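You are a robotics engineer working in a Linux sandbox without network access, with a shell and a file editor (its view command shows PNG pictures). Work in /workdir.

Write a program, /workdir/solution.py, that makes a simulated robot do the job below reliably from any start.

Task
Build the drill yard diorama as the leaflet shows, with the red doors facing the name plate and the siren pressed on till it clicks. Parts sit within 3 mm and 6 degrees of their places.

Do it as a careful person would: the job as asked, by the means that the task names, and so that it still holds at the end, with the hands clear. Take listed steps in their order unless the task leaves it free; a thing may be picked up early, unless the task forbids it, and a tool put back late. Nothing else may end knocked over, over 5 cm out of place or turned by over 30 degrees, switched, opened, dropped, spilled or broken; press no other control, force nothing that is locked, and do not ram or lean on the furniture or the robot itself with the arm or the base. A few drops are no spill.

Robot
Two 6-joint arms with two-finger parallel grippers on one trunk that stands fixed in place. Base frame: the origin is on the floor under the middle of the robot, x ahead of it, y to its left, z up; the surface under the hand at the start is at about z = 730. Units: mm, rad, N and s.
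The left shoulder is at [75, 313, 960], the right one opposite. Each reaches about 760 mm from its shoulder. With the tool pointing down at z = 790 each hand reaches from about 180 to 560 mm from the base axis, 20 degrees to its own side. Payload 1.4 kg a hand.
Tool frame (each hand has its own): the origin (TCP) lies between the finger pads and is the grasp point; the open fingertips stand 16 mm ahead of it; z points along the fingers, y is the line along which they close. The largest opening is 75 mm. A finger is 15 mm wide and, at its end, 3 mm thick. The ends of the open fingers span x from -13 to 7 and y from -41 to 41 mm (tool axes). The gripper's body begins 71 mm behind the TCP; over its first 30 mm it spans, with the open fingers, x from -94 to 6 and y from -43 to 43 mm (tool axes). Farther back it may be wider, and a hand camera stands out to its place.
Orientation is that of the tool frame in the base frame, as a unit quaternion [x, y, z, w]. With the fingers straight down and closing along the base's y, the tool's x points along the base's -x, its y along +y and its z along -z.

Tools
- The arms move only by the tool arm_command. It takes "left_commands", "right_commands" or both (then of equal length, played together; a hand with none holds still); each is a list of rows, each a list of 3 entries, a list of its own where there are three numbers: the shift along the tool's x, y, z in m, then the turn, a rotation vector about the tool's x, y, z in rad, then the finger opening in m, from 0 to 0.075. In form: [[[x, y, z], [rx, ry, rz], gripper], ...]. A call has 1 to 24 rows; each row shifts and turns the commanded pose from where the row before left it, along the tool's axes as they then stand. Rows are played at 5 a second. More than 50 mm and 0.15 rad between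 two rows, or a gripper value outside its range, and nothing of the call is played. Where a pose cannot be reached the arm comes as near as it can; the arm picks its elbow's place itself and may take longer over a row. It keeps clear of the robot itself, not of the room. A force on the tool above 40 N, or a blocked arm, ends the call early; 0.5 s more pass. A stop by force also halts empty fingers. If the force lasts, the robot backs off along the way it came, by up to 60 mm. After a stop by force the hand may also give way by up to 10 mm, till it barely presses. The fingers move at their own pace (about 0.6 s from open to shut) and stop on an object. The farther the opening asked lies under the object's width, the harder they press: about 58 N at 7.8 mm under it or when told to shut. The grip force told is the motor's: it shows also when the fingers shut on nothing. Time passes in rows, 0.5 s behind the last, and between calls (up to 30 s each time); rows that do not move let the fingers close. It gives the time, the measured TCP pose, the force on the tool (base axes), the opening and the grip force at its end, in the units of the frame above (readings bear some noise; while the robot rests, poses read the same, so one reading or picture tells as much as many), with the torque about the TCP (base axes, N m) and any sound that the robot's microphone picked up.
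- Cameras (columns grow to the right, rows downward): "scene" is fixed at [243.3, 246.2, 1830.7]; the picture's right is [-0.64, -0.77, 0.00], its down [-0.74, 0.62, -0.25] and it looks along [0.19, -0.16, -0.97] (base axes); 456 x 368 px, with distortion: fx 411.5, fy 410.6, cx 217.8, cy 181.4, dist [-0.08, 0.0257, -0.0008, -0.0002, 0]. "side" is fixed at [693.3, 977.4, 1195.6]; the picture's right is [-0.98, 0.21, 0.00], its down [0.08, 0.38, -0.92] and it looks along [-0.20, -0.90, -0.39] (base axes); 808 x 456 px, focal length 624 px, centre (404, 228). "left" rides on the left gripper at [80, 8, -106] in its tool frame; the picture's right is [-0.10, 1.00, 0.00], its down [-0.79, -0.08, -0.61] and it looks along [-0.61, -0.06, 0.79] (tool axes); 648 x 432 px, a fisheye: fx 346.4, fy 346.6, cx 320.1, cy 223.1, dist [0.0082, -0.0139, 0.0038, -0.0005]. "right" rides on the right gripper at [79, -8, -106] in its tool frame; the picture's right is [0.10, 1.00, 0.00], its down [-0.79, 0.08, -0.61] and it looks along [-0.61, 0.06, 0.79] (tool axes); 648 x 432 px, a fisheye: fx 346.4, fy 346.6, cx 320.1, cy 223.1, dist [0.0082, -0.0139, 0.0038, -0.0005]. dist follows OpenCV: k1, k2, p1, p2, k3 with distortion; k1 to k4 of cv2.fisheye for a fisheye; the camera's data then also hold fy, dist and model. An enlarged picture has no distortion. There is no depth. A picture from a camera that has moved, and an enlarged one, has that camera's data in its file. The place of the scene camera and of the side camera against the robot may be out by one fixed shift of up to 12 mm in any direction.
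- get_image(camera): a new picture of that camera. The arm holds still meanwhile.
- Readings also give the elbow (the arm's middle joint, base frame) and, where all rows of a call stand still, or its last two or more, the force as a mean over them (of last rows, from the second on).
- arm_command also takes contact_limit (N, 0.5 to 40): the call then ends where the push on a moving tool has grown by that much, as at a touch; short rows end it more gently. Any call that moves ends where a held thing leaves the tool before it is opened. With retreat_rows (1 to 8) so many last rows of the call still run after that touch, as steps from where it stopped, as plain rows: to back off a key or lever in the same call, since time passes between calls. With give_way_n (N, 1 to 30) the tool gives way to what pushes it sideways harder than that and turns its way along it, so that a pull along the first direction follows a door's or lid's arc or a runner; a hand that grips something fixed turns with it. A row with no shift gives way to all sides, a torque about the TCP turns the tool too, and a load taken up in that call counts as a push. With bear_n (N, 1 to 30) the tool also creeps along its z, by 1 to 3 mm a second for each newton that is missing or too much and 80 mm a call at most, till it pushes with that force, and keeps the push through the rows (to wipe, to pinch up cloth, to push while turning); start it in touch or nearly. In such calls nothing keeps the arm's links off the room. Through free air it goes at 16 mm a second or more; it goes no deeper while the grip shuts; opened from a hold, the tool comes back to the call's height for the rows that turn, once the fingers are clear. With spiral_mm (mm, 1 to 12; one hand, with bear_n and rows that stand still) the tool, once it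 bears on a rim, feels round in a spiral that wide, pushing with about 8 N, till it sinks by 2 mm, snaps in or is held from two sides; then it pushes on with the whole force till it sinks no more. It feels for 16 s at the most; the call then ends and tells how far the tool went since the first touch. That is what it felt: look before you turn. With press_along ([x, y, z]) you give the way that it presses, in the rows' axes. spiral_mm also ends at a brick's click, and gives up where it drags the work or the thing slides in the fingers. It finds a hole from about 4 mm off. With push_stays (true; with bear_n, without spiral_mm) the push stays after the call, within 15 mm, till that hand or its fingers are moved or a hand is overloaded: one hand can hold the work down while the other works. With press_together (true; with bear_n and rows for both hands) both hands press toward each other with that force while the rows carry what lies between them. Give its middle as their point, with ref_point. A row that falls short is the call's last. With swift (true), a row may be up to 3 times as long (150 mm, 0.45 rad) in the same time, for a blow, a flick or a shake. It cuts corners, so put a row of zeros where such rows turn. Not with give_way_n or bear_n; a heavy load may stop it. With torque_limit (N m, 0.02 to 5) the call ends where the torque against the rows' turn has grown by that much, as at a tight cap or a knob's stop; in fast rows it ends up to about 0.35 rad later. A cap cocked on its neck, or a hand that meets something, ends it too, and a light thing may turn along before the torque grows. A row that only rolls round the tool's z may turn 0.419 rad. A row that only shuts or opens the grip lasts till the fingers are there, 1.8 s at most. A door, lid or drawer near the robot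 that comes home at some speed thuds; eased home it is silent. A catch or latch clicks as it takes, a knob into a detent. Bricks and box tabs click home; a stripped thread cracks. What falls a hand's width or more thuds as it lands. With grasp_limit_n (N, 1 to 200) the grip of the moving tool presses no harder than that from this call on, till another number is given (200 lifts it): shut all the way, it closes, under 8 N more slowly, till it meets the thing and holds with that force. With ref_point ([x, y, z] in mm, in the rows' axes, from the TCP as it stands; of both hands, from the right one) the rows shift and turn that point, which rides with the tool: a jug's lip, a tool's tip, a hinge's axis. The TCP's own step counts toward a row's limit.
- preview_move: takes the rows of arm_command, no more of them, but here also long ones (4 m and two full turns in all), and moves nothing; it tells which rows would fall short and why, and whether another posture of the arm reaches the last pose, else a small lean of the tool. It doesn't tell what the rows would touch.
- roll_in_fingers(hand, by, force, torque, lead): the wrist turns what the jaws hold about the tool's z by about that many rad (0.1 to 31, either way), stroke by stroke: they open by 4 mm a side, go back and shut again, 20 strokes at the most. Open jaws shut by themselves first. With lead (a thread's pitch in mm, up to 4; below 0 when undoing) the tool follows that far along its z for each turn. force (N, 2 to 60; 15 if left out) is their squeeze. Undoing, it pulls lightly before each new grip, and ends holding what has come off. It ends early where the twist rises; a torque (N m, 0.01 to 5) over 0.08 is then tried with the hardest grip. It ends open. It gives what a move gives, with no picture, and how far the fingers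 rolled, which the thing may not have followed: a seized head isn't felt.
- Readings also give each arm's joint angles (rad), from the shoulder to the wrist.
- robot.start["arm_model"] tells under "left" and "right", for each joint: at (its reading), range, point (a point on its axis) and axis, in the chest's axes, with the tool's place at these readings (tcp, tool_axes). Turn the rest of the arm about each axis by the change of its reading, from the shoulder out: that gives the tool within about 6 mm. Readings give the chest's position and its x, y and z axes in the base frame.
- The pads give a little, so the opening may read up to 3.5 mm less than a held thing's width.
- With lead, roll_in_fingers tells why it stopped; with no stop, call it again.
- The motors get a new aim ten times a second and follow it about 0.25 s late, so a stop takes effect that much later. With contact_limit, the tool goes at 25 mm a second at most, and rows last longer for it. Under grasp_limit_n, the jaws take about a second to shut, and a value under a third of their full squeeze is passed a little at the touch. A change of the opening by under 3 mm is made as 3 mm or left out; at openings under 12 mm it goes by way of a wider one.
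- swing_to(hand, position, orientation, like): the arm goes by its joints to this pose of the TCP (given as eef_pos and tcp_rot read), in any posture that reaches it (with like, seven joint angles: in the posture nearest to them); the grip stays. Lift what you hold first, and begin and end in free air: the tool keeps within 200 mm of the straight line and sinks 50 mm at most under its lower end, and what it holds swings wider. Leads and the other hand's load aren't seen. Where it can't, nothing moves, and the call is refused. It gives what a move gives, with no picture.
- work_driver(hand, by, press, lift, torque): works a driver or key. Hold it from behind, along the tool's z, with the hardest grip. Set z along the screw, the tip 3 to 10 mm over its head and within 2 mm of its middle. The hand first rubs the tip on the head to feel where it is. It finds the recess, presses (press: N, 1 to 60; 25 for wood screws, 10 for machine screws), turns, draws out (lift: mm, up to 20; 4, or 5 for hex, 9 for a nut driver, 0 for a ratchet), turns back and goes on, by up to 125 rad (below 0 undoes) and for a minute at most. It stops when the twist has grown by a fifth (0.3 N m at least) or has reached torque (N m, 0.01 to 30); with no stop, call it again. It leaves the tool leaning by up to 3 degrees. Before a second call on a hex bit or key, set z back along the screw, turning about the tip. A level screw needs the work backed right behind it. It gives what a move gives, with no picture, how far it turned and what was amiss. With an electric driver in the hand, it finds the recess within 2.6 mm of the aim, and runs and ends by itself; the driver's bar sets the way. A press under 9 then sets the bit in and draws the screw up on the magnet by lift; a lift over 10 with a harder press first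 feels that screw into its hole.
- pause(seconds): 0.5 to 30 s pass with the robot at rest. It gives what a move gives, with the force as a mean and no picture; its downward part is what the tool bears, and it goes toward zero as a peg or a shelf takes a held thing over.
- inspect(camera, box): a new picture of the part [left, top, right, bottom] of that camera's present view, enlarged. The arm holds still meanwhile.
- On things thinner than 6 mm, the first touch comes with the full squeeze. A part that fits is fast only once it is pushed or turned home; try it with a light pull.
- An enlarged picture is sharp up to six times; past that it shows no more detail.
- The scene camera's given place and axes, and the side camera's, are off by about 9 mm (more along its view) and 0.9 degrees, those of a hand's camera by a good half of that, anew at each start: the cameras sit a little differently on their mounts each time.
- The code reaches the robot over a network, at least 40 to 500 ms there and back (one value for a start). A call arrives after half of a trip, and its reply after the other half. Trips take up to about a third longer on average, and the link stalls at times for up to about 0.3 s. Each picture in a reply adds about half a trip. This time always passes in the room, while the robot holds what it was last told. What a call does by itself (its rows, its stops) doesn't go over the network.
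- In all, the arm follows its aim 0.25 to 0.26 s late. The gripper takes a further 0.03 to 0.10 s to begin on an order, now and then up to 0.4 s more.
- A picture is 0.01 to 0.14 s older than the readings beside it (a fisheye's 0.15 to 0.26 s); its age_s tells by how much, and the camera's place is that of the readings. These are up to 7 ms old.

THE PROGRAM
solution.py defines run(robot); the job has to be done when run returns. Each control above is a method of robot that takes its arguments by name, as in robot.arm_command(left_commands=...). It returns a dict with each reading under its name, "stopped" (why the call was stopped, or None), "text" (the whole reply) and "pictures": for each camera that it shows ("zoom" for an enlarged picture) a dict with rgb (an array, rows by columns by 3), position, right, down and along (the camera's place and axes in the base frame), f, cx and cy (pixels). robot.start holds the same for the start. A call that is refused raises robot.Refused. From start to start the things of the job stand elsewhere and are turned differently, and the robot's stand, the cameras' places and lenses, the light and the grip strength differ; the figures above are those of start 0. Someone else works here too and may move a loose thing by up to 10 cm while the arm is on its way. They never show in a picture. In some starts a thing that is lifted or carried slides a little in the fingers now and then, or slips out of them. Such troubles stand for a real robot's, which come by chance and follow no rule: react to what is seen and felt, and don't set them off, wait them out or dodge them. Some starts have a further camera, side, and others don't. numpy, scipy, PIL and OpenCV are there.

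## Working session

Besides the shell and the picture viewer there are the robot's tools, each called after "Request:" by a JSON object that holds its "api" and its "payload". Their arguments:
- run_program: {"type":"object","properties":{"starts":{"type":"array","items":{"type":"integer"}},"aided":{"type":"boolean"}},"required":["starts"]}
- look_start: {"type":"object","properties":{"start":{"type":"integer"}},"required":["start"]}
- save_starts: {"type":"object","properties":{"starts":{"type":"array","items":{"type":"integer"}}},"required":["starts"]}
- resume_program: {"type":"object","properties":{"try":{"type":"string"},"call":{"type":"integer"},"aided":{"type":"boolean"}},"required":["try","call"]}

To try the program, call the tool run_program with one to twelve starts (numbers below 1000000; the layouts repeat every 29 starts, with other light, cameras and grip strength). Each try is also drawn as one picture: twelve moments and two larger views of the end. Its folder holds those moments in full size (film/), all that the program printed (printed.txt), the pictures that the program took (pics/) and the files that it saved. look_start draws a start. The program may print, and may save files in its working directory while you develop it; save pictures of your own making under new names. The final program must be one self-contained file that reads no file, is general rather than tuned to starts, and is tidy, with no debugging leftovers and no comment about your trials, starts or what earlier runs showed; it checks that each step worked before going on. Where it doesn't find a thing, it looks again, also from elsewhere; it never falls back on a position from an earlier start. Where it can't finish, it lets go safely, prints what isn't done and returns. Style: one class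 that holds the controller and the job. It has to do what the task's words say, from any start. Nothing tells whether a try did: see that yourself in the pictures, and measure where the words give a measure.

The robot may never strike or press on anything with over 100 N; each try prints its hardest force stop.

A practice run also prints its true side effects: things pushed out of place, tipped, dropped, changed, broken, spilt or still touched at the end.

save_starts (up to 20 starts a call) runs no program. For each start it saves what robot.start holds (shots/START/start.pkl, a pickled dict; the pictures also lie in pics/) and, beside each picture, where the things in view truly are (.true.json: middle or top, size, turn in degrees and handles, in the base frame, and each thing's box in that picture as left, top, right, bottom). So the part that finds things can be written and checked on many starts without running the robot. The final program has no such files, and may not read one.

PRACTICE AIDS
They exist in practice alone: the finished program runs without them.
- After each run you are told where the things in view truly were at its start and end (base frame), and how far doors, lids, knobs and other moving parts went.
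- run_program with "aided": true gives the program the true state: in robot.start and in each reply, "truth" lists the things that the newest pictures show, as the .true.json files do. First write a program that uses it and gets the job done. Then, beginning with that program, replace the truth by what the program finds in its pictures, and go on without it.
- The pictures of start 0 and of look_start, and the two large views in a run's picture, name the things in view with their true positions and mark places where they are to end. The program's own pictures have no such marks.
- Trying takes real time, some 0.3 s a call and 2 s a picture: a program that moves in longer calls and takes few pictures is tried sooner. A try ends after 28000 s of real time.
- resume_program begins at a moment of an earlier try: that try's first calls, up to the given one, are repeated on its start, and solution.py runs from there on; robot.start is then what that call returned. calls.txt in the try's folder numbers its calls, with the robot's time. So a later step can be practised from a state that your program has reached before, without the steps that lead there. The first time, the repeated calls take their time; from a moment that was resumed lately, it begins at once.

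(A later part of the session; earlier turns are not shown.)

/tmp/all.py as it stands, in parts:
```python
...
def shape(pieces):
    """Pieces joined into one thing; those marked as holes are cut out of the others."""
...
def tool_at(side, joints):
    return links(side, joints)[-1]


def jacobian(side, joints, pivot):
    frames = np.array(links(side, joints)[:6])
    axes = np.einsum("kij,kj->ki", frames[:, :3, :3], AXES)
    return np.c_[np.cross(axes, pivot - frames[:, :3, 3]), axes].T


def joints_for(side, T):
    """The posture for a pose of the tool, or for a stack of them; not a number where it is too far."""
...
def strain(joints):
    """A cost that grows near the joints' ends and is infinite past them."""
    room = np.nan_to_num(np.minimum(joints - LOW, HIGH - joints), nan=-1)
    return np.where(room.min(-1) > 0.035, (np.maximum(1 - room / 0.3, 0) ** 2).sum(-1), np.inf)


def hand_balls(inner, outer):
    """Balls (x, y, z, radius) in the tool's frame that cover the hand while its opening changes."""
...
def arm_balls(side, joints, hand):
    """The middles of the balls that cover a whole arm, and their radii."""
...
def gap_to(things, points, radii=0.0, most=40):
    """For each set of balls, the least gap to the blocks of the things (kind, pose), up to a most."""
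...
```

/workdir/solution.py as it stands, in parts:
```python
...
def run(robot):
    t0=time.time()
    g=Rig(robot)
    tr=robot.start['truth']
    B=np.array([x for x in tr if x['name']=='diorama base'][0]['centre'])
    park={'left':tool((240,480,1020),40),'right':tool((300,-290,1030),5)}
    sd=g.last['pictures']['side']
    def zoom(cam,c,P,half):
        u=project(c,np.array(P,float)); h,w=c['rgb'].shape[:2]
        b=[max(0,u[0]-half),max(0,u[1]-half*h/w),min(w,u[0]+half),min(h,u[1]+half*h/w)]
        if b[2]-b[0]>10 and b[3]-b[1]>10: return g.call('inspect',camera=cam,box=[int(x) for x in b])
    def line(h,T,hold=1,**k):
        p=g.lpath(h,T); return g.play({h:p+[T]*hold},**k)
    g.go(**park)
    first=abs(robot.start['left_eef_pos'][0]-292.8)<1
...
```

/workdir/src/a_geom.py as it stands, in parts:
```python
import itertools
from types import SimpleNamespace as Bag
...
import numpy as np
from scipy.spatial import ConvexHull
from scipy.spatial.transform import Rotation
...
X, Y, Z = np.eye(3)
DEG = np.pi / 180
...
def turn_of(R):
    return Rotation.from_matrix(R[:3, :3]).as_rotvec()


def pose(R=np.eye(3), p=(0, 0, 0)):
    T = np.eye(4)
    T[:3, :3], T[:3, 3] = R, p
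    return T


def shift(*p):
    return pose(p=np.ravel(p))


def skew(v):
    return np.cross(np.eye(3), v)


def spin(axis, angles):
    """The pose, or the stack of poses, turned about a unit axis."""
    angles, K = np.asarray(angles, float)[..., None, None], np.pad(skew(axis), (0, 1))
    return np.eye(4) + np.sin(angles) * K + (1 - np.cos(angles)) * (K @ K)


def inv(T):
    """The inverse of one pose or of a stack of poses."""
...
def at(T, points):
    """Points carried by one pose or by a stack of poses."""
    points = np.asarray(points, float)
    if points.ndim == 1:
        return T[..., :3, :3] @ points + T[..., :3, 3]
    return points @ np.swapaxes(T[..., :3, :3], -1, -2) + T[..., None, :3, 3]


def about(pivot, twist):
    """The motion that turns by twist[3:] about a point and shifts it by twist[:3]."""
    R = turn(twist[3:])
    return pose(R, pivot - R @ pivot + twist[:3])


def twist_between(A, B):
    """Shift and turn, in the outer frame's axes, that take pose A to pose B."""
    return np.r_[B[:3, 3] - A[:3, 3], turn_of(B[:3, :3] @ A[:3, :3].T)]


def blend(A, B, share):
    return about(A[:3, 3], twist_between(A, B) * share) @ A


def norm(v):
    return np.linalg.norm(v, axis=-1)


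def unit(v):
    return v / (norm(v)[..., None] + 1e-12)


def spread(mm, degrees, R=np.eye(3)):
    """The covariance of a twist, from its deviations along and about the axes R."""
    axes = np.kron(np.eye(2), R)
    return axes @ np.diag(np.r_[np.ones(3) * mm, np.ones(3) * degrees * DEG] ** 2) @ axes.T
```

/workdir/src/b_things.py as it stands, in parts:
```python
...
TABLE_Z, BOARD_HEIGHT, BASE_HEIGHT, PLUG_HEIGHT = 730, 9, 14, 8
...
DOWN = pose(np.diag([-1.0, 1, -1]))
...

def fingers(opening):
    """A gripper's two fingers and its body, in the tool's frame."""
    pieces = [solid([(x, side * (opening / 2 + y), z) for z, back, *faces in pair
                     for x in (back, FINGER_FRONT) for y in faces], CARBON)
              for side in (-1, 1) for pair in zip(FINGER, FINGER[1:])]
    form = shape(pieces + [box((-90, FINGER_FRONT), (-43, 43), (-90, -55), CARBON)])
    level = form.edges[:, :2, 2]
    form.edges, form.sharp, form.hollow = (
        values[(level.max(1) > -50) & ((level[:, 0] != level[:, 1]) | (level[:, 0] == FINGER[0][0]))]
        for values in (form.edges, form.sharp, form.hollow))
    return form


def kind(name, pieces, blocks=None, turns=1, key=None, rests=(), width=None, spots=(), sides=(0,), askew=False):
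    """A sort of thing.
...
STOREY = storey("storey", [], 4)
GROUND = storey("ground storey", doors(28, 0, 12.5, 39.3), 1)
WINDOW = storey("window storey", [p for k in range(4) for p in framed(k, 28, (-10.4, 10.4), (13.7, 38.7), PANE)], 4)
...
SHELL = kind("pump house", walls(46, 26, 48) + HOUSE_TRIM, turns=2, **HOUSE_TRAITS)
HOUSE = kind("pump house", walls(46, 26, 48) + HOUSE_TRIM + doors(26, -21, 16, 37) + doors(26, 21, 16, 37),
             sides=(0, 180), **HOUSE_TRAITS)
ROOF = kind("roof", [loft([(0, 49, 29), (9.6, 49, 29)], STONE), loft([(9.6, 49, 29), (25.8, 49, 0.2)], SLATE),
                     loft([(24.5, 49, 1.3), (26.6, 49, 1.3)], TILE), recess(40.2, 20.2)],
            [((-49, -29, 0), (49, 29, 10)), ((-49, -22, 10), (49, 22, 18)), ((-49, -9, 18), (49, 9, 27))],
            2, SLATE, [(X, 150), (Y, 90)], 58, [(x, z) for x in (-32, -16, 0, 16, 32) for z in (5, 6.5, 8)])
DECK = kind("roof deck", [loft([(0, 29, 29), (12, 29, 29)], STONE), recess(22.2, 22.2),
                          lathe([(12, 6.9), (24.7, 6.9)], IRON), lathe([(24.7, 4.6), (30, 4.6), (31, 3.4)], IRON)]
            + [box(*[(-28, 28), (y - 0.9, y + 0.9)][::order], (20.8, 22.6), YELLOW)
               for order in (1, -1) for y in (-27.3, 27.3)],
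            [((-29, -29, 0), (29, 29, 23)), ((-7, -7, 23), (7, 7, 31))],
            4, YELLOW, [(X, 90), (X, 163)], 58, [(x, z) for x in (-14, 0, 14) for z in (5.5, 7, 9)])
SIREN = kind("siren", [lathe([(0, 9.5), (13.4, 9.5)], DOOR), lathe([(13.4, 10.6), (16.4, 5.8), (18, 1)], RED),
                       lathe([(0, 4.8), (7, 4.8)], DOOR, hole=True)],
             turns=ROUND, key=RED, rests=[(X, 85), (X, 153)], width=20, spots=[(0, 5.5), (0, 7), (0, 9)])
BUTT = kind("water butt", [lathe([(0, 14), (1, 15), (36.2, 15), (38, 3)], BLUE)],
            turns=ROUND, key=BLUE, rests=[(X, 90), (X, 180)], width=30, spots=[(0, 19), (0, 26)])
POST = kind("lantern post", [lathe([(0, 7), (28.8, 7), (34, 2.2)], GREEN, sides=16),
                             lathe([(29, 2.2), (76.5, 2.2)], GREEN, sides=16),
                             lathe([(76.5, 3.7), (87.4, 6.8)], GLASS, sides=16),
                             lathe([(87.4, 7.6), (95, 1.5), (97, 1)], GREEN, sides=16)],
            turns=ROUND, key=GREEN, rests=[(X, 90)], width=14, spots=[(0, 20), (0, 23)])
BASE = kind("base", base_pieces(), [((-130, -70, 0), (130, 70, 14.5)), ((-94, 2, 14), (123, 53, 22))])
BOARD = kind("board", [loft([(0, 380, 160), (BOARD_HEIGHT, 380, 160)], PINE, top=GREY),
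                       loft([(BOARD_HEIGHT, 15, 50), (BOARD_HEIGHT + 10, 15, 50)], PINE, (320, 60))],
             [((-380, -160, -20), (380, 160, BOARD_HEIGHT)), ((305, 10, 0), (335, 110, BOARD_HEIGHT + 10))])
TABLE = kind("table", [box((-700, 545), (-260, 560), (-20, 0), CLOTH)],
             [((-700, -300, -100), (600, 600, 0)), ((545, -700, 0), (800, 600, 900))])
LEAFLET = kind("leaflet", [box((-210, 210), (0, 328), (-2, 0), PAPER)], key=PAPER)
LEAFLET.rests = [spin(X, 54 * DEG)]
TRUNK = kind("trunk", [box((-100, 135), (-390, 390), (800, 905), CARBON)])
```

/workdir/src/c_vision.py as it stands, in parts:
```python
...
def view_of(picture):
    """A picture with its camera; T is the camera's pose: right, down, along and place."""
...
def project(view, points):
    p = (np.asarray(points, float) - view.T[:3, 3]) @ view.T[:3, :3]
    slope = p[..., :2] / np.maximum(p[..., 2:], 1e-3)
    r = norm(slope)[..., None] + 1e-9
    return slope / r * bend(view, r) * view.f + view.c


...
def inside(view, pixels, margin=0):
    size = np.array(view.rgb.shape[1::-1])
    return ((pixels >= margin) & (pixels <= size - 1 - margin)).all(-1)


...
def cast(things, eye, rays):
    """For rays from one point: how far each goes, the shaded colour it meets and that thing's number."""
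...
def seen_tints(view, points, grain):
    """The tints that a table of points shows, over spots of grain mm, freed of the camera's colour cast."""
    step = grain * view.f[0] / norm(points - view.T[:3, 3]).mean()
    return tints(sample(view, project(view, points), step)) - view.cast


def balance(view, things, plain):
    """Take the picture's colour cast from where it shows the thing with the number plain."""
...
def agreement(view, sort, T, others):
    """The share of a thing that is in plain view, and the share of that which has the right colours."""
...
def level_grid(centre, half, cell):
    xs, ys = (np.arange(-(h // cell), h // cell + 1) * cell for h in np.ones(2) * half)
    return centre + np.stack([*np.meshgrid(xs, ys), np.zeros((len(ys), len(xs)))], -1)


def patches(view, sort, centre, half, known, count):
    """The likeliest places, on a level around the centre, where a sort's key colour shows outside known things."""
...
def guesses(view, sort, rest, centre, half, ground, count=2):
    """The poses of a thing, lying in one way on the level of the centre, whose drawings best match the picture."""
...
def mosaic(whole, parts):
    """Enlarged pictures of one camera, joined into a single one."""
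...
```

```bash
cd /workdir && sed -i 's/^from scipy.spatial import ConvexHull/from scipy.linalg import block_diag\nfrom scipy.spatial import ConvexHull/' src/a_geom.py && cat > src/e_belief.py <<'E'
# ---------------------------------------------------------------- the job

JOINT_OFFSETS = np.array([0.8, 2, 2, 2.4, 0.8, 2.4]) * DEG  # how far a joint may lie from its reading
JOINT_PLAY = np.array([0.12, 0.12, 0.14, 0.16, 0.14, 0.25]) * DEG  # the part of that which changes with each move
FRICTION = np.array([6, 16, 11, 11, 11, 11]) / 1000  # how far a joint trails its command
JERK = np.array([1.5, 3, 4, 2.5, 2.5, 2.5]) / 1000  # how exactly it stops
PARKED = {"left": (0.6, -0.36, 2.2, 1.3, 0, -0.8), "right": (-0.1, -0.36, 2.2, 1.3, 0, -0.8)}
WORKPLACE = (470, 270)  # half the length and width of the area around the board in which parts are sought


class Builder:
    """Builds the diorama with whichever arm suits each part.

    Arms, cameras and things are nodes, each with a pose in its parent's frame. One Kalman filter holds the
    doubt about them all, so every picture both places the things and corrects the arms' readings.
    """

    def __init__(self, robot):
        self.robot = robot
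        self.nodes, self.doubt = [], np.zeros((0, 0))
        self.arms = [self.add_arm(name) for name in SIDES]
        self.scene = self.add_camera("scene", None, spread(12, 0.7))
        self.trunk = self.add_thing(TRUNK, known=True)
        self.board = self.add_thing(BOARD)
        self.table, self.base = self.add_thing(TABLE, self.board), self.add_thing(BASE, self.board)
        self.leaflet = self.add_thing(LEAFLET)
        self.parts = [self.add_thing(sort)
                      for sort in (BUTT, SHELL, ROOF, STOREY, STOREY, STOREY, DECK, SIREN, POST, POST)]

    # ------------------------------------------------------------ what is where

    def add_node(self, doubt, parent=None, **traits):
        slot = slice(len(self.doubt), len(self.doubt) + len(doubt))
        self.doubt = block_diag(self.doubt, doubt)
        self.nodes.append(Bag(**{"T": np.eye(4), "side": 0, "sort": None, **traits}, slot=slot, parent=parent))
        return self.nodes[-1]

    def add_arm(self, name):
        arm = self.add_node(np.diag(np.r_[JOINT_OFFSETS, JOINT_PLAY] ** 2), name=name, side=SIDES[name],
                            errors=np.zeros(12), lead=np.array([-FRICTION, FRICTION]), opening=75.0, load=None)
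        self.read(arm, self.robot.start)
        arm.command = arm.joints
        arm.camera = self.add_camera(name, arm, spread(4.6, 0.4))
        return arm

    def add_camera(self, name, arm, doubt):
        lens = view_of(self.robot.start["pictures"][name])
        T = inv(tool_at(arm.side, arm.joints)) @ lens.T if arm else lens.T
        return self.add_node(doubt, arm, name=name, lens=lens, T=T, mount=T)

    def add_thing(self, sort, parent=None, known=False):
        return self.add_node(spread(0.01, 0.001), parent, sort=sort, plain=sort, known=known, seat=None,
                             faces=np.zeros((4, 3)), hints=[])

    def posture(self, arm):
        return arm.joints + arm.errors[:6] + arm.errors[6:]

    def where(self, node):
        if node.side:
            return tool_at(node.side, self.posture(node))
        return self.where(node.parent) @ node.T if node.parent else node.T

    def move_node(self, node, T, doubt, parent=None):
        """Believe a thing to be at the pose T, with a doubt of its own given in the room's axes."""
        frame = self.where(parent) if parent else np.eye(4)
        axes = np.kron(np.eye(2), frame[:3, :3])
        node.T, node.parent, node.known = inv(frame) @ T, parent, True
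        self.doubt[node.slot], self.doubt[:, node.slot] = 0, 0
        self.doubt[node.slot, node.slot] = axes.T @ doubt @ axes

    def loosen(self, node, mm, degrees):
        self.doubt[node.slot, node.slot] += spread(mm, degrees)

    def slopes(self, node, pivot):
        """How a node's pose, as a twist about the pivot, depends on all the filter's unknowns."""
        slopes = self.slopes(node.parent, pivot) if node.parent else np.zeros((6, len(self.doubt)))
        if node.side:
            slopes[:, node.slot] = np.tile(jacobian(node.side, self.posture(node), pivot), 2)
        else:
            R = self.where(node.parent)[:3, :3] if node.parent else np.eye(3)
            slopes[:, node.slot] = np.block([[R, skew(self.where(node)[:3, 3] - pivot) @ R], [0 * R, R]])
        return slopes

    def correct(self, slopes, twist, information):
        """Take in a fit whose prior was the filter's own doubt."""
        gain = self.doubt @ slopes.T
        prior = slopes @ gain
        change = gain @ np.linalg.solve(prior, twist)
        self.doubt -= gain @ information @ np.linalg.inv(np.eye(6) + prior @ information) @ gain.T
        self.doubt = (self.doubt + self.doubt.T) / 2
        for node in self.nodes:
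            if node.side:
                node.errors += change[node.slot]
            else:
                node.T = about(node.T[:3, 3], change[node.slot]) @ node.T

    def things(self, *without):
        return [node for node in self.nodes if node.sort and node.known and not any(node is n for n in without)]

    def obstacles(self, *without):
        return [(thing.sort, self.where(thing)) for thing in self.things(*without)]

    def scenery(self, camera, *without):
        """All that may show in a camera's picture, as forms with poses."""
        forms = [(sort.form, T) for sort, T in self.obstacles(*without)]
        arm = camera.parent
        return forms + [(fingers(round(arm.width)), self.where(arm))] if arm else forms

E
cat > src/f_motion.py <<'E'
    # ------------------------------------------------------------ moving

    def read(self, arm, reply):
        raw, side = reply[f"{arm.name}_joint angles"], arm.side
        joints = np.array([-side * raw[0], raw[1], raw[3], raw[4], side * (raw[5] - np.pi / 2), side * raw[6]])
        tip = tool_at(side, joints)[:3, 3]
        arm.joints = joints + np.linalg.pinv(jacobian(side, joints, tip)[:3], 0.02) @ (reply[f"{arm.name}_eef_pos"] - tip)
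        arm.width, arm.force = reply[f"{arm.name}_grip_width"], np.array(reply[f"{arm.name}_wrist_force"])

    def send(self, arm, commands, **options):
        """Play commanded postures, in as many rows and calls as they need. Returns the replies' text."""
        postures = [arm.command]
        for goal in commands:
            step = twist_between(*tool_at(arm.side, np.array([postures[-1], goal])))
            postures += list(np.linspace(postures[-1], goal, int(max(norm(step[:3]) / 46, norm(step[3:]) / 0.14)) + 2)[1:])
        poses = tool_at(arm.side, np.array(postures))
        rows = [[(T[:3, 3] / 1000).tolist(), turn_of(T).tolist(), arm.opening / 1000] for T in inv(poses[:-1]) @ poses[1:]]
        text = ""
        for first in range(0, len(rows), 24):
            before = arm.joints
            reply = self.robot.arm_command(**{f"{arm.name}_commands": rows[first:first + 24]}, **options)
            self.read(arm, reply)
            self.shake(arm, np.abs(arm.joints - before))
            arm.command = arm.joints if reply["stopped"] else postures[min(first + 24, len(rows))]
            text += reply["text"]
            if reply["stopped"]:
                raise RuntimeError(f"the {arm.name} arm was stopped: {reply['stopped']}")
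        return text

    def shake(self, arm, travel):
        """The farther a joint has moved, the less of what was known about its play still holds."""
        keep = np.exp(-travel / (travel + 0.01) * 0.5 - travel / 0.3)
        play = np.arange(arm.slot.start + 6, arm.slot.stop)
        arm.errors[6:] *= keep
        self.doubt[play] *= keep[:, None]
        self.doubt[:, play] *= keep
        self.doubt[play, play] += (1 - keep**2) * JOINT_PLAY**2

    def follow(self, arm, path, pace=36, free=True, **options):
        """Go along true postures, at so many mm a row, each joint led by as much as its friction holds it back."""
        path = np.vstack([self.posture(arm), path])
        poses = tool_at(arm.side, path)
        steps = np.array([twist_between(A, B) for A, B in zip(poses, poses[1:])])
        way = np.r_[0, np.cumsum(np.maximum(norm(steps[:, :3]), 280 * norm(steps[:, 3:])) + 1e-6)]
        count = int(way[-1] / pace + 2.2)
        marks = np.cumsum(np.minimum(np.minimum(np.arange(count) + 1.0, count - np.arange(count) - 0.3), 2.2))
        goals = np.array([np.interp(marks / marks[-1] * way[-1], way, angles) for angles in path.T]).T
        goals += arm.joints - path[0]
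        senses = np.sign(np.diff(goals, axis=0, prepend=[arm.joints]).round(5))
        commands = goals + arm.lead.mean(0) + senses * (arm.lead[1] - arm.lead[0]) / 2
        text = self.send(arm, [*commands, commands[-1]], **options)
        if free:
            missed = 0.6 * np.clip(goals[-1] - arm.joints, -0.015, 0.015)
            arm.lead += np.array([senses[-1] < 0, senses[-1] > 0]) * missed
            arm.lead = np.clip(arm.lead, np.outer([-2.5, -0.5], FRICTION), np.outer([0.5, 2.5], FRICTION))
        return text

    def line(self, arm, T, pace=14, **options):
        """Take the tool straight to a pose."""
        start = self.where(arm)
        count = int(norm(T[:3, 3] - start[:3, 3]) / 8) + 2
        path = joints_for(arm.side, np.array([blend(start, T, share) for share in np.linspace(0, 1, count)[1:]]))
        if np.isnan(path).any():
            raise RuntimeError(f"the {arm.name} arm does not reach that far")
        self.follow(arm, np.clip(path - self.offsets(arm), LOW, HIGH) + self.offsets(arm), pace, **options)

    def offsets(self, arm):
        return self.posture(arm) - arm.joints

    def nudge(self, arm, node, goal, point, slack):
        """The joint steps that best bring a point of the tool or its load to its goal, and the present miss.

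        A joint that starts to move stops inexactly, so those that are not needed stay stuck.
        slack is the miss that does not matter, in mm and degrees: across, up, in tilt and about z.
        """
        now = self.where(node) @ shift(point)
        weights = 1 / np.array([slack[0], slack[0], slack[1], slack[2] * DEG, slack[2] * DEG, slack[3] * DEG])
        miss = twist_between(now, goal @ shift(point)) * weights
        slopes = jacobian(arm.side, self.posture(arm), now[:3, 3]) * weights[:, None]
        options = []
        for used in itertools.product((0, 1), repeat=6):
            columns = slopes * used
            step = np.linalg.solve(columns.T @ columns + 30 * np.eye(6), columns.T @ miss)
            step = np.clip(arm.joints + step, np.minimum(LOW, arm.joints), np.maximum(HIGH, arm.joints)) - arm.joints
            options.append((((miss - slopes @ step) ** 2).sum() + ((columns * JERK) ** 2).sum(), step))
        return min(options, key=lambda option: option[0])[1], norm(miss)

    def home_in(self, arm, node, goal, point, slack, tries=4):
        """Nudge till the miss is within the slack. Returns how many nudges that took."""
        for done in range(tries):
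            step, miss = self.nudge(arm, node, goal, point, slack)
            if miss < 1.2 or not step.any():
                return done
            self.follow(arm, self.posture(arm) + step, pace=8)
        return tries

    def grip(self, arm, opening, **options):
        """Open or shut the fingers with the arm at ease."""
        arm.opening = opening
        self.send(arm, [arm.joints + arm.lead.mean(0)] * 3, **options)

    def gaps(self, arm, postures, hand, obstacles):
        """For each posture, the gap between the arm and the obstacles or the other arm at its parking place."""
        points, radii = arm_balls(arm.side, postures, hand)
        other = next(other for other in self.arms if other is not arm)
        return gap_to(obstacles + [(PARKED_HAND, tool_at(other.side, np.array(PARKED[other.name])))], points, radii)

    def raised(self, arm, joints, z):
        """A posture like the given one with the tool at least so high, drawn in or leant as far as that takes."""
        T = tool_at(arm.side, joints)
        if z <= T[2, 3]:
            return joints
        out, across = spin(Z, joints[0])[:3, :2].T
        changes = list(itertools.product((0, 20, 45, 80, 130, -40), (0, 12, 25, 40)))
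        poses = np.array([about(T[:3, 3], np.r_[Z * (z - T[2, 3]) - out * back, -across * lean * DEG]) @ T
                          for back, lean in changes])
        postures = joints_for(arm.side, poses)
        costs = 0.2 * strain(postures - self.offsets(arm)) + np.abs(changes) @ (1 / 50, 1 / 15)
        return postures[costs.argmin()] if np.isfinite(costs.min()) else joints

    def travel(self, arm, goal, opening=None):
        """Go to a posture by the lowest way that keeps the arm and its load clear of everything."""
        for other in self.arms:
            if other is not arm and self.board.known:
                self.park(other)
        opening = arm.opening if opening is None else opening
        hand = hand_balls(*((arm.width,) * 2 if arm.load else sorted((arm.width, opening))))
        if arm.load:
            hand = np.r_[hand, np.pad(at(arm.load.T, arm.load.sort.skin), ((0, 0), (0, 1)))]
        start, obstacles = self.posture(arm), self.obstacles(arm.load)
        ends = tool_at(arm.side, np.array([start, goal]))[:, :3, 3]
        ways = []
        for rise in (None, 0, 25, 50, 85, 130, 190):
            stops = [start, goal]
            if rise is not None:
                z = min(ends[:, 2].max() + rise, ends[:, 2].min() + 260)
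                stops[1:1] = self.raised(arm, start, z), self.raised(arm, goal, z)
            path = np.vstack([np.linspace(a, b, int(np.abs(b - a).max() / 0.025) + 2) for a, b in zip(stops, stops[1:])])
            gaps = self.gaps(arm, path, hand, obstacles)
            away = norm(tool_at(arm.side, path)[:, None, :2, 3] - ends[:, :2])
            wanted = np.minimum((gaps[[0, -1]] - 2 + 0.2 * away).min(1), 18)
            ways.append(((gaps - wanted).min(), (gaps - np.minimum(wanted, 5)).min(), path))
            if ways[-1][0] >= 0:
                break
        _, spare, path = max(ways, key=lambda way: min(way[0], 0) + 3 * min(way[1], 0))
        if spare < -2:
            raise RuntimeError(f"the {arm.name} arm has no free way")
        arm.opening = opening
        self.follow(arm, path)

    def park(self, arm):
        goal = np.array(PARKED[arm.name])
        if np.abs(arm.joints - goal).max() > 0.1:
            self.travel(arm, goal + self.offsets(arm))

E
cat > src/g_look.py <<'E'
    # ------------------------------------------------------------ looking

    def picture(self, camera, points=None):
        """A new picture, enlarged on the points if there are any."""
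        if points is None:
            picture = self.robot.get_image(camera=camera.name)["pictures"][camera.name]
        else:
            camera.lens.T = self.where(camera)
            pixels, size = project(camera.lens, points), np.array(camera.lens.rgb.shape[1::-1])
            half = np.minimum(max(np.ptp(pixels, axis=0).max() / 2, size[0] / 12), size / 2)
            middle = np.clip((pixels.min(0) + pixels.max(0)) / 2, half, size - half)
            picture = self.enlarged(camera, middle, half)
        view, arm = view_of(picture), camera.parent
        if arm:
            joints = joints_for(arm.side, view.T @ inv(camera.mount))
            arm.joints = joints if np.abs(joints - arm.joints).max() < 0.05 else arm.joints
        view.T, view.cast = self.where(camera), camera.lens.cast
        return view

    def enlarged(self, camera, middle, half):
        frame = [int(round(edge)) for edge in (*(middle - half), *(middle + half))]
        return self.robot.inspect(camera=camera.name, box=frame)["pictures"]["zoom"]

    def around(self, thing, margin):
        low, high = thing.sort.form.low - margin, thing.sort.form.high + margin
        return at(self.where(thing), list(itertools.product(*zip(low, high))))

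    def take_in(self, view, camera, node, form, others, least):
        """Fit a node's form in a picture and, if at least so much of it matches, believe the fit."""
        view.T, T = self.where(camera), self.where(node)
        pivot = T[:3, 3]
        slopes = self.slopes(node, pivot) - self.slopes(camera, pivot)
        result = fit(view, [(form, T)], others, pivot, slopes @ self.doubt @ slopes.T + spread(0.02, 0.005))
        good = result.match >= least and result.edges >= 12
        if good and node.sort and node.sort.width:
            shown, colours = agreement(view, node.sort, result.motion @ T, others)
            good = shown > 0.15 and colours > 0.45
        if good:
            information = result.information @ np.linalg.inv(np.eye(6) + spread(0.15, 0.1) @ result.information)
            self.correct(slopes, result.twist, information)
            view.T = self.where(camera)
        return good

    def observe(self, view, camera, thing):
        others = self.scenery(camera, thing)
        good = self.take_in(view, camera, thing, thing.sort.form, others, 0.27)
        if good and thing.sort in (STOREY, SHELL):
            self.read_faces(view, thing, others)
        return good

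    def look(self, camera, *subjects, points=None):
        """Take a picture and fit what it shows. Returns the picture and, for each subject, whether it is there."""
        view = self.picture(camera, points)
        return view, self.study(view, camera, *subjects)

    def study(self, view, camera, *subjects):
        if self.board.known:
            forms = self.scenery(camera)
            balance(view, forms, next(k for k, (form, _) in enumerate(forms) if form is BOARD.form))
            camera.lens.cast = view.cast
        for thing in (self.base, self.board):
            if not any(thing is subject for subject in subjects):
                self.observe(view, camera, thing)
        there = [self.observe(view, camera, subject) for subject in subjects]
        for part in self.things(*subjects):
            if part.sort.width and inside(view, project(view, at(self.where(part), part.sort.middle)), 5):
                self.observe(view, camera, part)
        return there

    def read_faces(self, view, part, others):
        """Weigh each wall in view as bare, with a window or with doors, by how red it is."""
        T, eye = self.where(part), view.T[:3, 3]
        half = part.sort.form.high[:2].round()
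        across = (-5.5, 5.5) if part.sort is STOREY else (-28, -14, 14, 28)
        for face in (0, 1, 2, 3) if part.sort is STOREY else (0, 2):
            wall = T @ spin(Z, face * np.pi / 2) @ shift(0, -half[1 - face % 2], 0)
            spots = at(wall, [(x + dx, -0.2, z) for x in across for dx in (-2, 0, 2) for z in range(19, 34, 2)])
            rays, distance = unit(spots - eye), norm(spots - eye)
            facing = (rays @ wall[:3, 1]).mean()
            shown = (cast(others, eye, rays)[0] > distance) & inside(view, project(view, spots), 2)
            if facing > 0.17 and shown.mean() > 0.45:
                red = np.median(seen_tints(view, spots[None, shown], 0.5)[0, :, 1])
                weight = min(1, facing * 25 * view.f[0] / distance.mean() / 14) ** 2
                part.faces[face] += weight * np.minimum(((red - np.array([0.62, 0.0, 1.15])) / 0.16) ** 2, 9)

    def identify(self, part):
        """Tell a storey's sort, or the side of the doors, once the walls seen so far leave no doubt."""
        bare, window, door = part.faces.T
        if part.sort is SHELL:
            options = [(door[k] + bare[2 - k], HOUSE, k) for k in (0, 2)]
        elif part.sort is STOREY:
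            options = [(bare.sum() - bare[k] + door[k], GROUND, k) for k in range(4)] + [(window.sum(), WINDOW, 0)]
        else:
            return True
        (least, sort, face), second = sorted(options, key=lambda option: option[0])[:2]
        if second[0] - least > 6:
            part.sort, part.T = sort, part.T @ spin(Z, face * np.pi / 2)
        return part.sort is sort

    def vantages(self, arm, target, distances):
        """Free postures that have a point in the hand camera's view, and what each costs."""
        poses = [shift(target) @ spin(Z, yaw * DEG) @ spin(Y, -lean * DEG) @ DOWN @ shift(aside, 0, -distance)
                 for yaw in range(-165, 180, 15) for lean in (-15, 0, 15, 30) for aside in (0, 70) for distance in distances]
        postures = joints_for(arm.side, np.array(poses))
        costs = strain(postures - self.offsets(arm))
        postures, costs = postures[costs < 1], costs[costs < 1]
        free = self.gaps(arm, postures, hand_balls(75, 75), self.obstacles()) > 38
        return postures[free], costs[free] + 0.1 * np.abs(postures[free] - self.posture(arm)).max(1)

    def walk_round(self, part):
        """Look at the walls of a part that have not been seen yet."""
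        T = self.where(part)
        middle, options = at(T, part.sort.middle), []
        normals = np.array([(T @ spin(Z, face * np.pi / 2))[:3, 1] for face in range(4)])
        unseen = np.exp(-np.ptp(part.faces, axis=1) / 4) * ((1, 1, 1, 1) if part.sort is STOREY else (1, 0, 1, 0))
        for arm in self.arms:
            postures, costs = self.vantages(arm, middle, (110, 170))
            eyes = at(tool_at(arm.side, postures), arm.camera.T[:3, 3])
            facing = unit(middle - 28 * normals - eyes[:, None])[..., None, :] @ normals[..., None]
            clear = np.array([cast(self.scenery(self.scene, part), middle, unit(eye - middle)[None])[2][0] < 0 for eye in eyes])
            gains = np.clip((facing[..., 0, 0] - 0.17) / 0.25, 0, 1) @ unseen * clear
            options += [(gain - 0.3 * cost + 0.05 * np.random.random(), arm, posture)
                        for gain, cost, posture in zip(gains, costs, postures)]
        if not options:
            raise RuntimeError(f"no hand gets near the {part.sort.name}")
        _, arm, posture = max(options, key=lambda option: option[0])
        self.travel(arm, posture, 75)
        self.check(arm, part)

    def check(self, arm, part):
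        """Look closely at a loose part; where it has gone, seek it nearby."""
        self.loosen(part, 3, 4)
        if self.look(arm.camera, part, points=self.around(part, 40))[1][0]:
            return
        centre = self.where(part)[:3, 3]
        self.lose(part)
        self.search(self.look(arm.camera)[0], arm.camera, centre, 150)
        if not part.known:
            raise RuntimeError(f"the {part.sort.name} is not where it was")

    def lose(self, part):
        part.hints = [self.where(part)] + part.hints[:2]
        part.known, part.seat, part.parent = False, None, None
        if part.sort is not WINDOW:
            part.sort, part.faces = part.plain, np.zeros((4, 3))

    def level_at(self, point):
        """The point on the table, the board or the base that lies over or under a point."""
        ground = [(thing.sort.form, self.where(thing)) for thing in (self.table, self.board, self.base)]
        top = np.r_[point[:2], TABLE_Z + 100]
        return top - Z * min(cast(ground, top, -Z[None])[0][0], 100)

    def rate(self, view, sort, T, others):
        """Fit a guess. Returns how well it then explains the picture, and the pose."""
        result = fit(view, [(sort.form, T)], others, T[:3, 3], spread((3, 3, 4), (6, 6, 7)), 160)
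        shown, colours = agreement(view, sort, result.motion @ T, others)
        return result.match * colours**2 * min(1, shown / 0.6), result.motion @ T

    def search(self, view, camera, centre, half, lying=True):
        """Find missing parts in a picture, within so far of a centre."""
        ground = [(thing.sort.form, self.where(thing)) for thing in (self.table, self.board, self.base)]
        for ways in (slice(0, 1), slice(1, None))[:1 + lying]:
            missing, others = [part for part in self.parts if not part.known], self.scenery(camera)
            known = [(form, T) for form, T in others if not any(form is flat for flat, _ in ground)]
            found = []
            for sort in {id(part.sort): part.sort for part in missing}.values():
                poses = [T for part in missing if part.sort is sort for T in part.hints]
                level = np.r_[centre[:2], TABLE_Z + BOARD_HEIGHT + sort.middle[2]]
                for spot in patches(view, sort, level, half, known, 4 + 4 * (sort.key == BRICK)):
                    drawn = [guess for rest in sort.rests[ways]
                             for guess in guesses(view, sort, rest, self.level_at(spot), max(0.7 * sort.radius, 12), ground)]
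                    poses += [T for score, T in sorted(drawn, key=lambda guess: -guess[0])[:3] if score > 0.3]
                found += [(*self.rate(view, sort, T, others), sort) for T in poses]
            for score, T, sort in sorted(found, key=lambda item: -item[0]):
                part = next((part for part in missing if part.sort is sort and not part.known), None)
                crowded = gap_to(self.obstacles(self.board, self.table), at(T, sort.skin * 0.7 + sort.middle * 0.3)[None])[0] < 0
                if part and score > 0.16 and not crowded:
                    self.move_node(part, T, spread(4, 5))
                    self.observe(view, camera, part)

    def find_base(self, camera):
        view = self.picture(camera)
        centre = np.array([460, 0, TABLE_Z + BOARD_HEIGHT])
        ground = [(BOARD.form, shift(460, 0, TABLE_Z) @ spin(Z, -np.pi / 2))]
        fits = [(fit(view, [(BASE.form, T)], self.scenery(camera), T[:3, 3], spread((8, 8, 3), (0.5, 0.5, 6))), T)
                for _, T in guesses(view, BASE, BASE.rests[0], centre, (200, 300), ground, 5)]
        result, T = max(fits, key=lambda pair: pair[0].match)
        T = result.motion @ T
        T = shift(*T[:2, 3], TABLE_Z) @ spin(Z, np.arctan2(T[1, 0], T[0, 0]))
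        self.move_node(self.board, T, spread((25, 25, 2), (0.1, 0.1, 2)))
        self.move_node(self.base, T @ shift(0, 0, BOARD_HEIGHT), spread((1.5, 1.5, 0.1), (0.03, 0.03, 0.4)), self.board)
        self.table.known = True
        if not self.look(camera, self.base, points=self.around(self.base, 70))[1][0]:
            self.board.known = self.base.known = self.table.known = False

    def overview(self):
        """The whole workplace as the scene camera sees it, joined from enlarged pictures."""
        for arm in self.arms:
            self.park(arm)
        whole = self.picture(self.scene)
        size = np.array(whole.rgb.shape[1::-1])
        area = at(self.where(self.board), level_grid(Z * 30, WORKPLACE, 30).reshape(-1, 3))
        pixels = project(whole, area)
        pixels = pixels[inside(whole, pixels)]
        half = size / 2 / np.clip(0.9 * norm(area - whole.T[:3, 3]).mean() / whole.f[0], 1, 6)
        counts = np.ceil(np.ptp(pixels, axis=0) / (1.9 * half)).astype(int)
        middles = [(pixels.min(0) + pixels.max(0)) / 2 + (np.array(index) - (counts - 1) / 2) * 1.9 * half
                   for index in np.ndindex(*counts)]
        view = mosaic(whole, [view_of(self.enlarged(self.scene, np.clip(middle, half, size - half), half))
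                              for middle in middles if (abs(pixels - middle) < half * 0.85).all(1).any()])
        self.study(view, self.scene)
        return view

    def calibrate(self, arm):
        """Find the hand's camera by the fingers, and the joints' offsets by the base from three sides."""
        target, taken = at(self.where(self.base), (-70 * arm.side, 0, BASE_HEIGHT)), []
        for _ in range(3):
            postures, costs = self.vantages(arm, target, (130, 190))
            if not len(postures):
                return
            spans = [norm((postures - other) * (3, 2, 2, 2, 2, 1)) for other in taken]
            taken.append(postures[((np.min(spans, 0) if taken else abs(postures[:, 5])) - 2 * costs).argmax()])
            self.travel(arm, taken[-1], 75)
            view = self.picture(arm.camera)
            self.take_in(view, arm.camera, arm, fingers(round(arm.width)), self.scenery(self.scene), 0.25)
            self.study(view, arm.camera)
            self.search(view, arm.camera, target, 260, lying=False)

E
python3 - <<'E'
s=open('src/b_things.py').read()
s=s.replace('def fingers(opening):','@functools.cache\ndef fingers(opening):')
s=s.replace('''CARBON)])


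''' if False else '''TRUNK = kind("trunk", [box((-100, 135), (-390, 390), (800, 905), CARBON)])
''','''TRUNK = kind("trunk", [box((-100, 135), (-390, 390), (800, 905), CARBON)])
PARKED_HAND = kind("parked hand", [box((-120, 110), (-70, 70), (-280, 16), CARBON)])
''')
open('src/b_things.py','w').write(s)
s=open('src/a_geom.py').read()
s=s.replace('import itertools','import functools\nimport itertools')
open('src/a_geom.py','w').write(s)
s=open('src/g_look.py').read()
s=s.replace('if good and thing.sort in (STOREY, SHELL):','if good and (thing.sort is STOREY or thing.sort is SHELL):')
open('src/g_look.py','w').write(s)
E
cat > dev/rec.py <<'E'
"""Recording proxy and replay for development."""
import pickle, time, numpy as np, zlib
class Rec:
    def __init__(s,robot):
        s.r=robot; s.start=robot.start; s.Refused=robot.Refused; s.f=open('log.pk','wb'); s.n=0; s.time=0; s.truth={}; s.put(('start',None,robot.start))
    def put(s,x):
        pickle.dump(zlib.compress(pickle.dumps(x),1),s.f); s.f.flush()
        s.time=x[2].get('time',s.time); s.last=x[2]
    def __getattr__(s,name):
        def call(**k):
            r=getattr(s.r,name)(**k); s.n+=1; s.put((name,k,r)); return r
        return call
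def load(d):
    f=open(d+'/log.pk','rb'); L=[]
    while True:
        try: L.append(pickle.loads(zlib.decompress(pickle.load(f))))
        except EOFError: return L
E
cat > dev/tail_collect.py <<'E'


def run(robot):
    import sys; sys.path.insert(0,'/workdir/dev')
    import rec, time
    t0=time.time(); r=rec.Rec(robot); b=Builder(r)
    b.search=lambda *a,**k:None
    for arm in b.arms: b.park(arm)
    b.find_base(b.scene)
    print('base',b.base.known,b.where(b.base)[:3,3].round())
    if not b.base.known: return
    b.overview()
    for arm in b.arms: b.calibrate(arm)
    print('base',b.where(b.base)[:3,3].round(1),'real %d sim %d'%(time.time()-t0,r.time))
E
cat > build.sh <<'E'
#!/bin/bash
cd /workdir; cat src/[a-y]_*.py ${1:-src/z_run.py} > solution.py; python3 -m py_compile solution.py; wc -l solution.py
E
chmod +x build.sh; ./build.sh dev/tail_collect.py
```

```text
1208 solution.py
```

```bash
cd /workdir; ls; ls src dev; cat build.sh; wc -l src/*
```

```text
__pycache__
build.sh
dev
pics
runs
shots
solution.py
src
start0
dev:
F.json
P.json
__pycache__
fing.py
geo.pkl
geo.py
kin.py
lib.py
mont.py
par.py
plot.py
rec.py
t1.py
t2.py
t3.py
t4.py
t5.py
t6.py
t7.py
t8.py
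t9.py
tail_collect.py
tru.py

src:
a_geom.py
b_shapes.py
b_things.py
c_vision.py
d_arm.py
e_belief.py
f_motion.py
g_look.py
#!/bin/bash
cd /workdir; cat src/[a-y]_*.py ${1:-src/z_run.py} > solution.py; python3 -m py_compile solution.py; wc -l solution.py
   90 src/a_geom.py
   54 src/b_shapes.py
  141 src/b_things.py
  296 src/c_vision.py
  122 src/d_arm.py
  108 src/e_belief.py
  155 src/f_motion.py
  228 src/g_look.py
 1194 total
```

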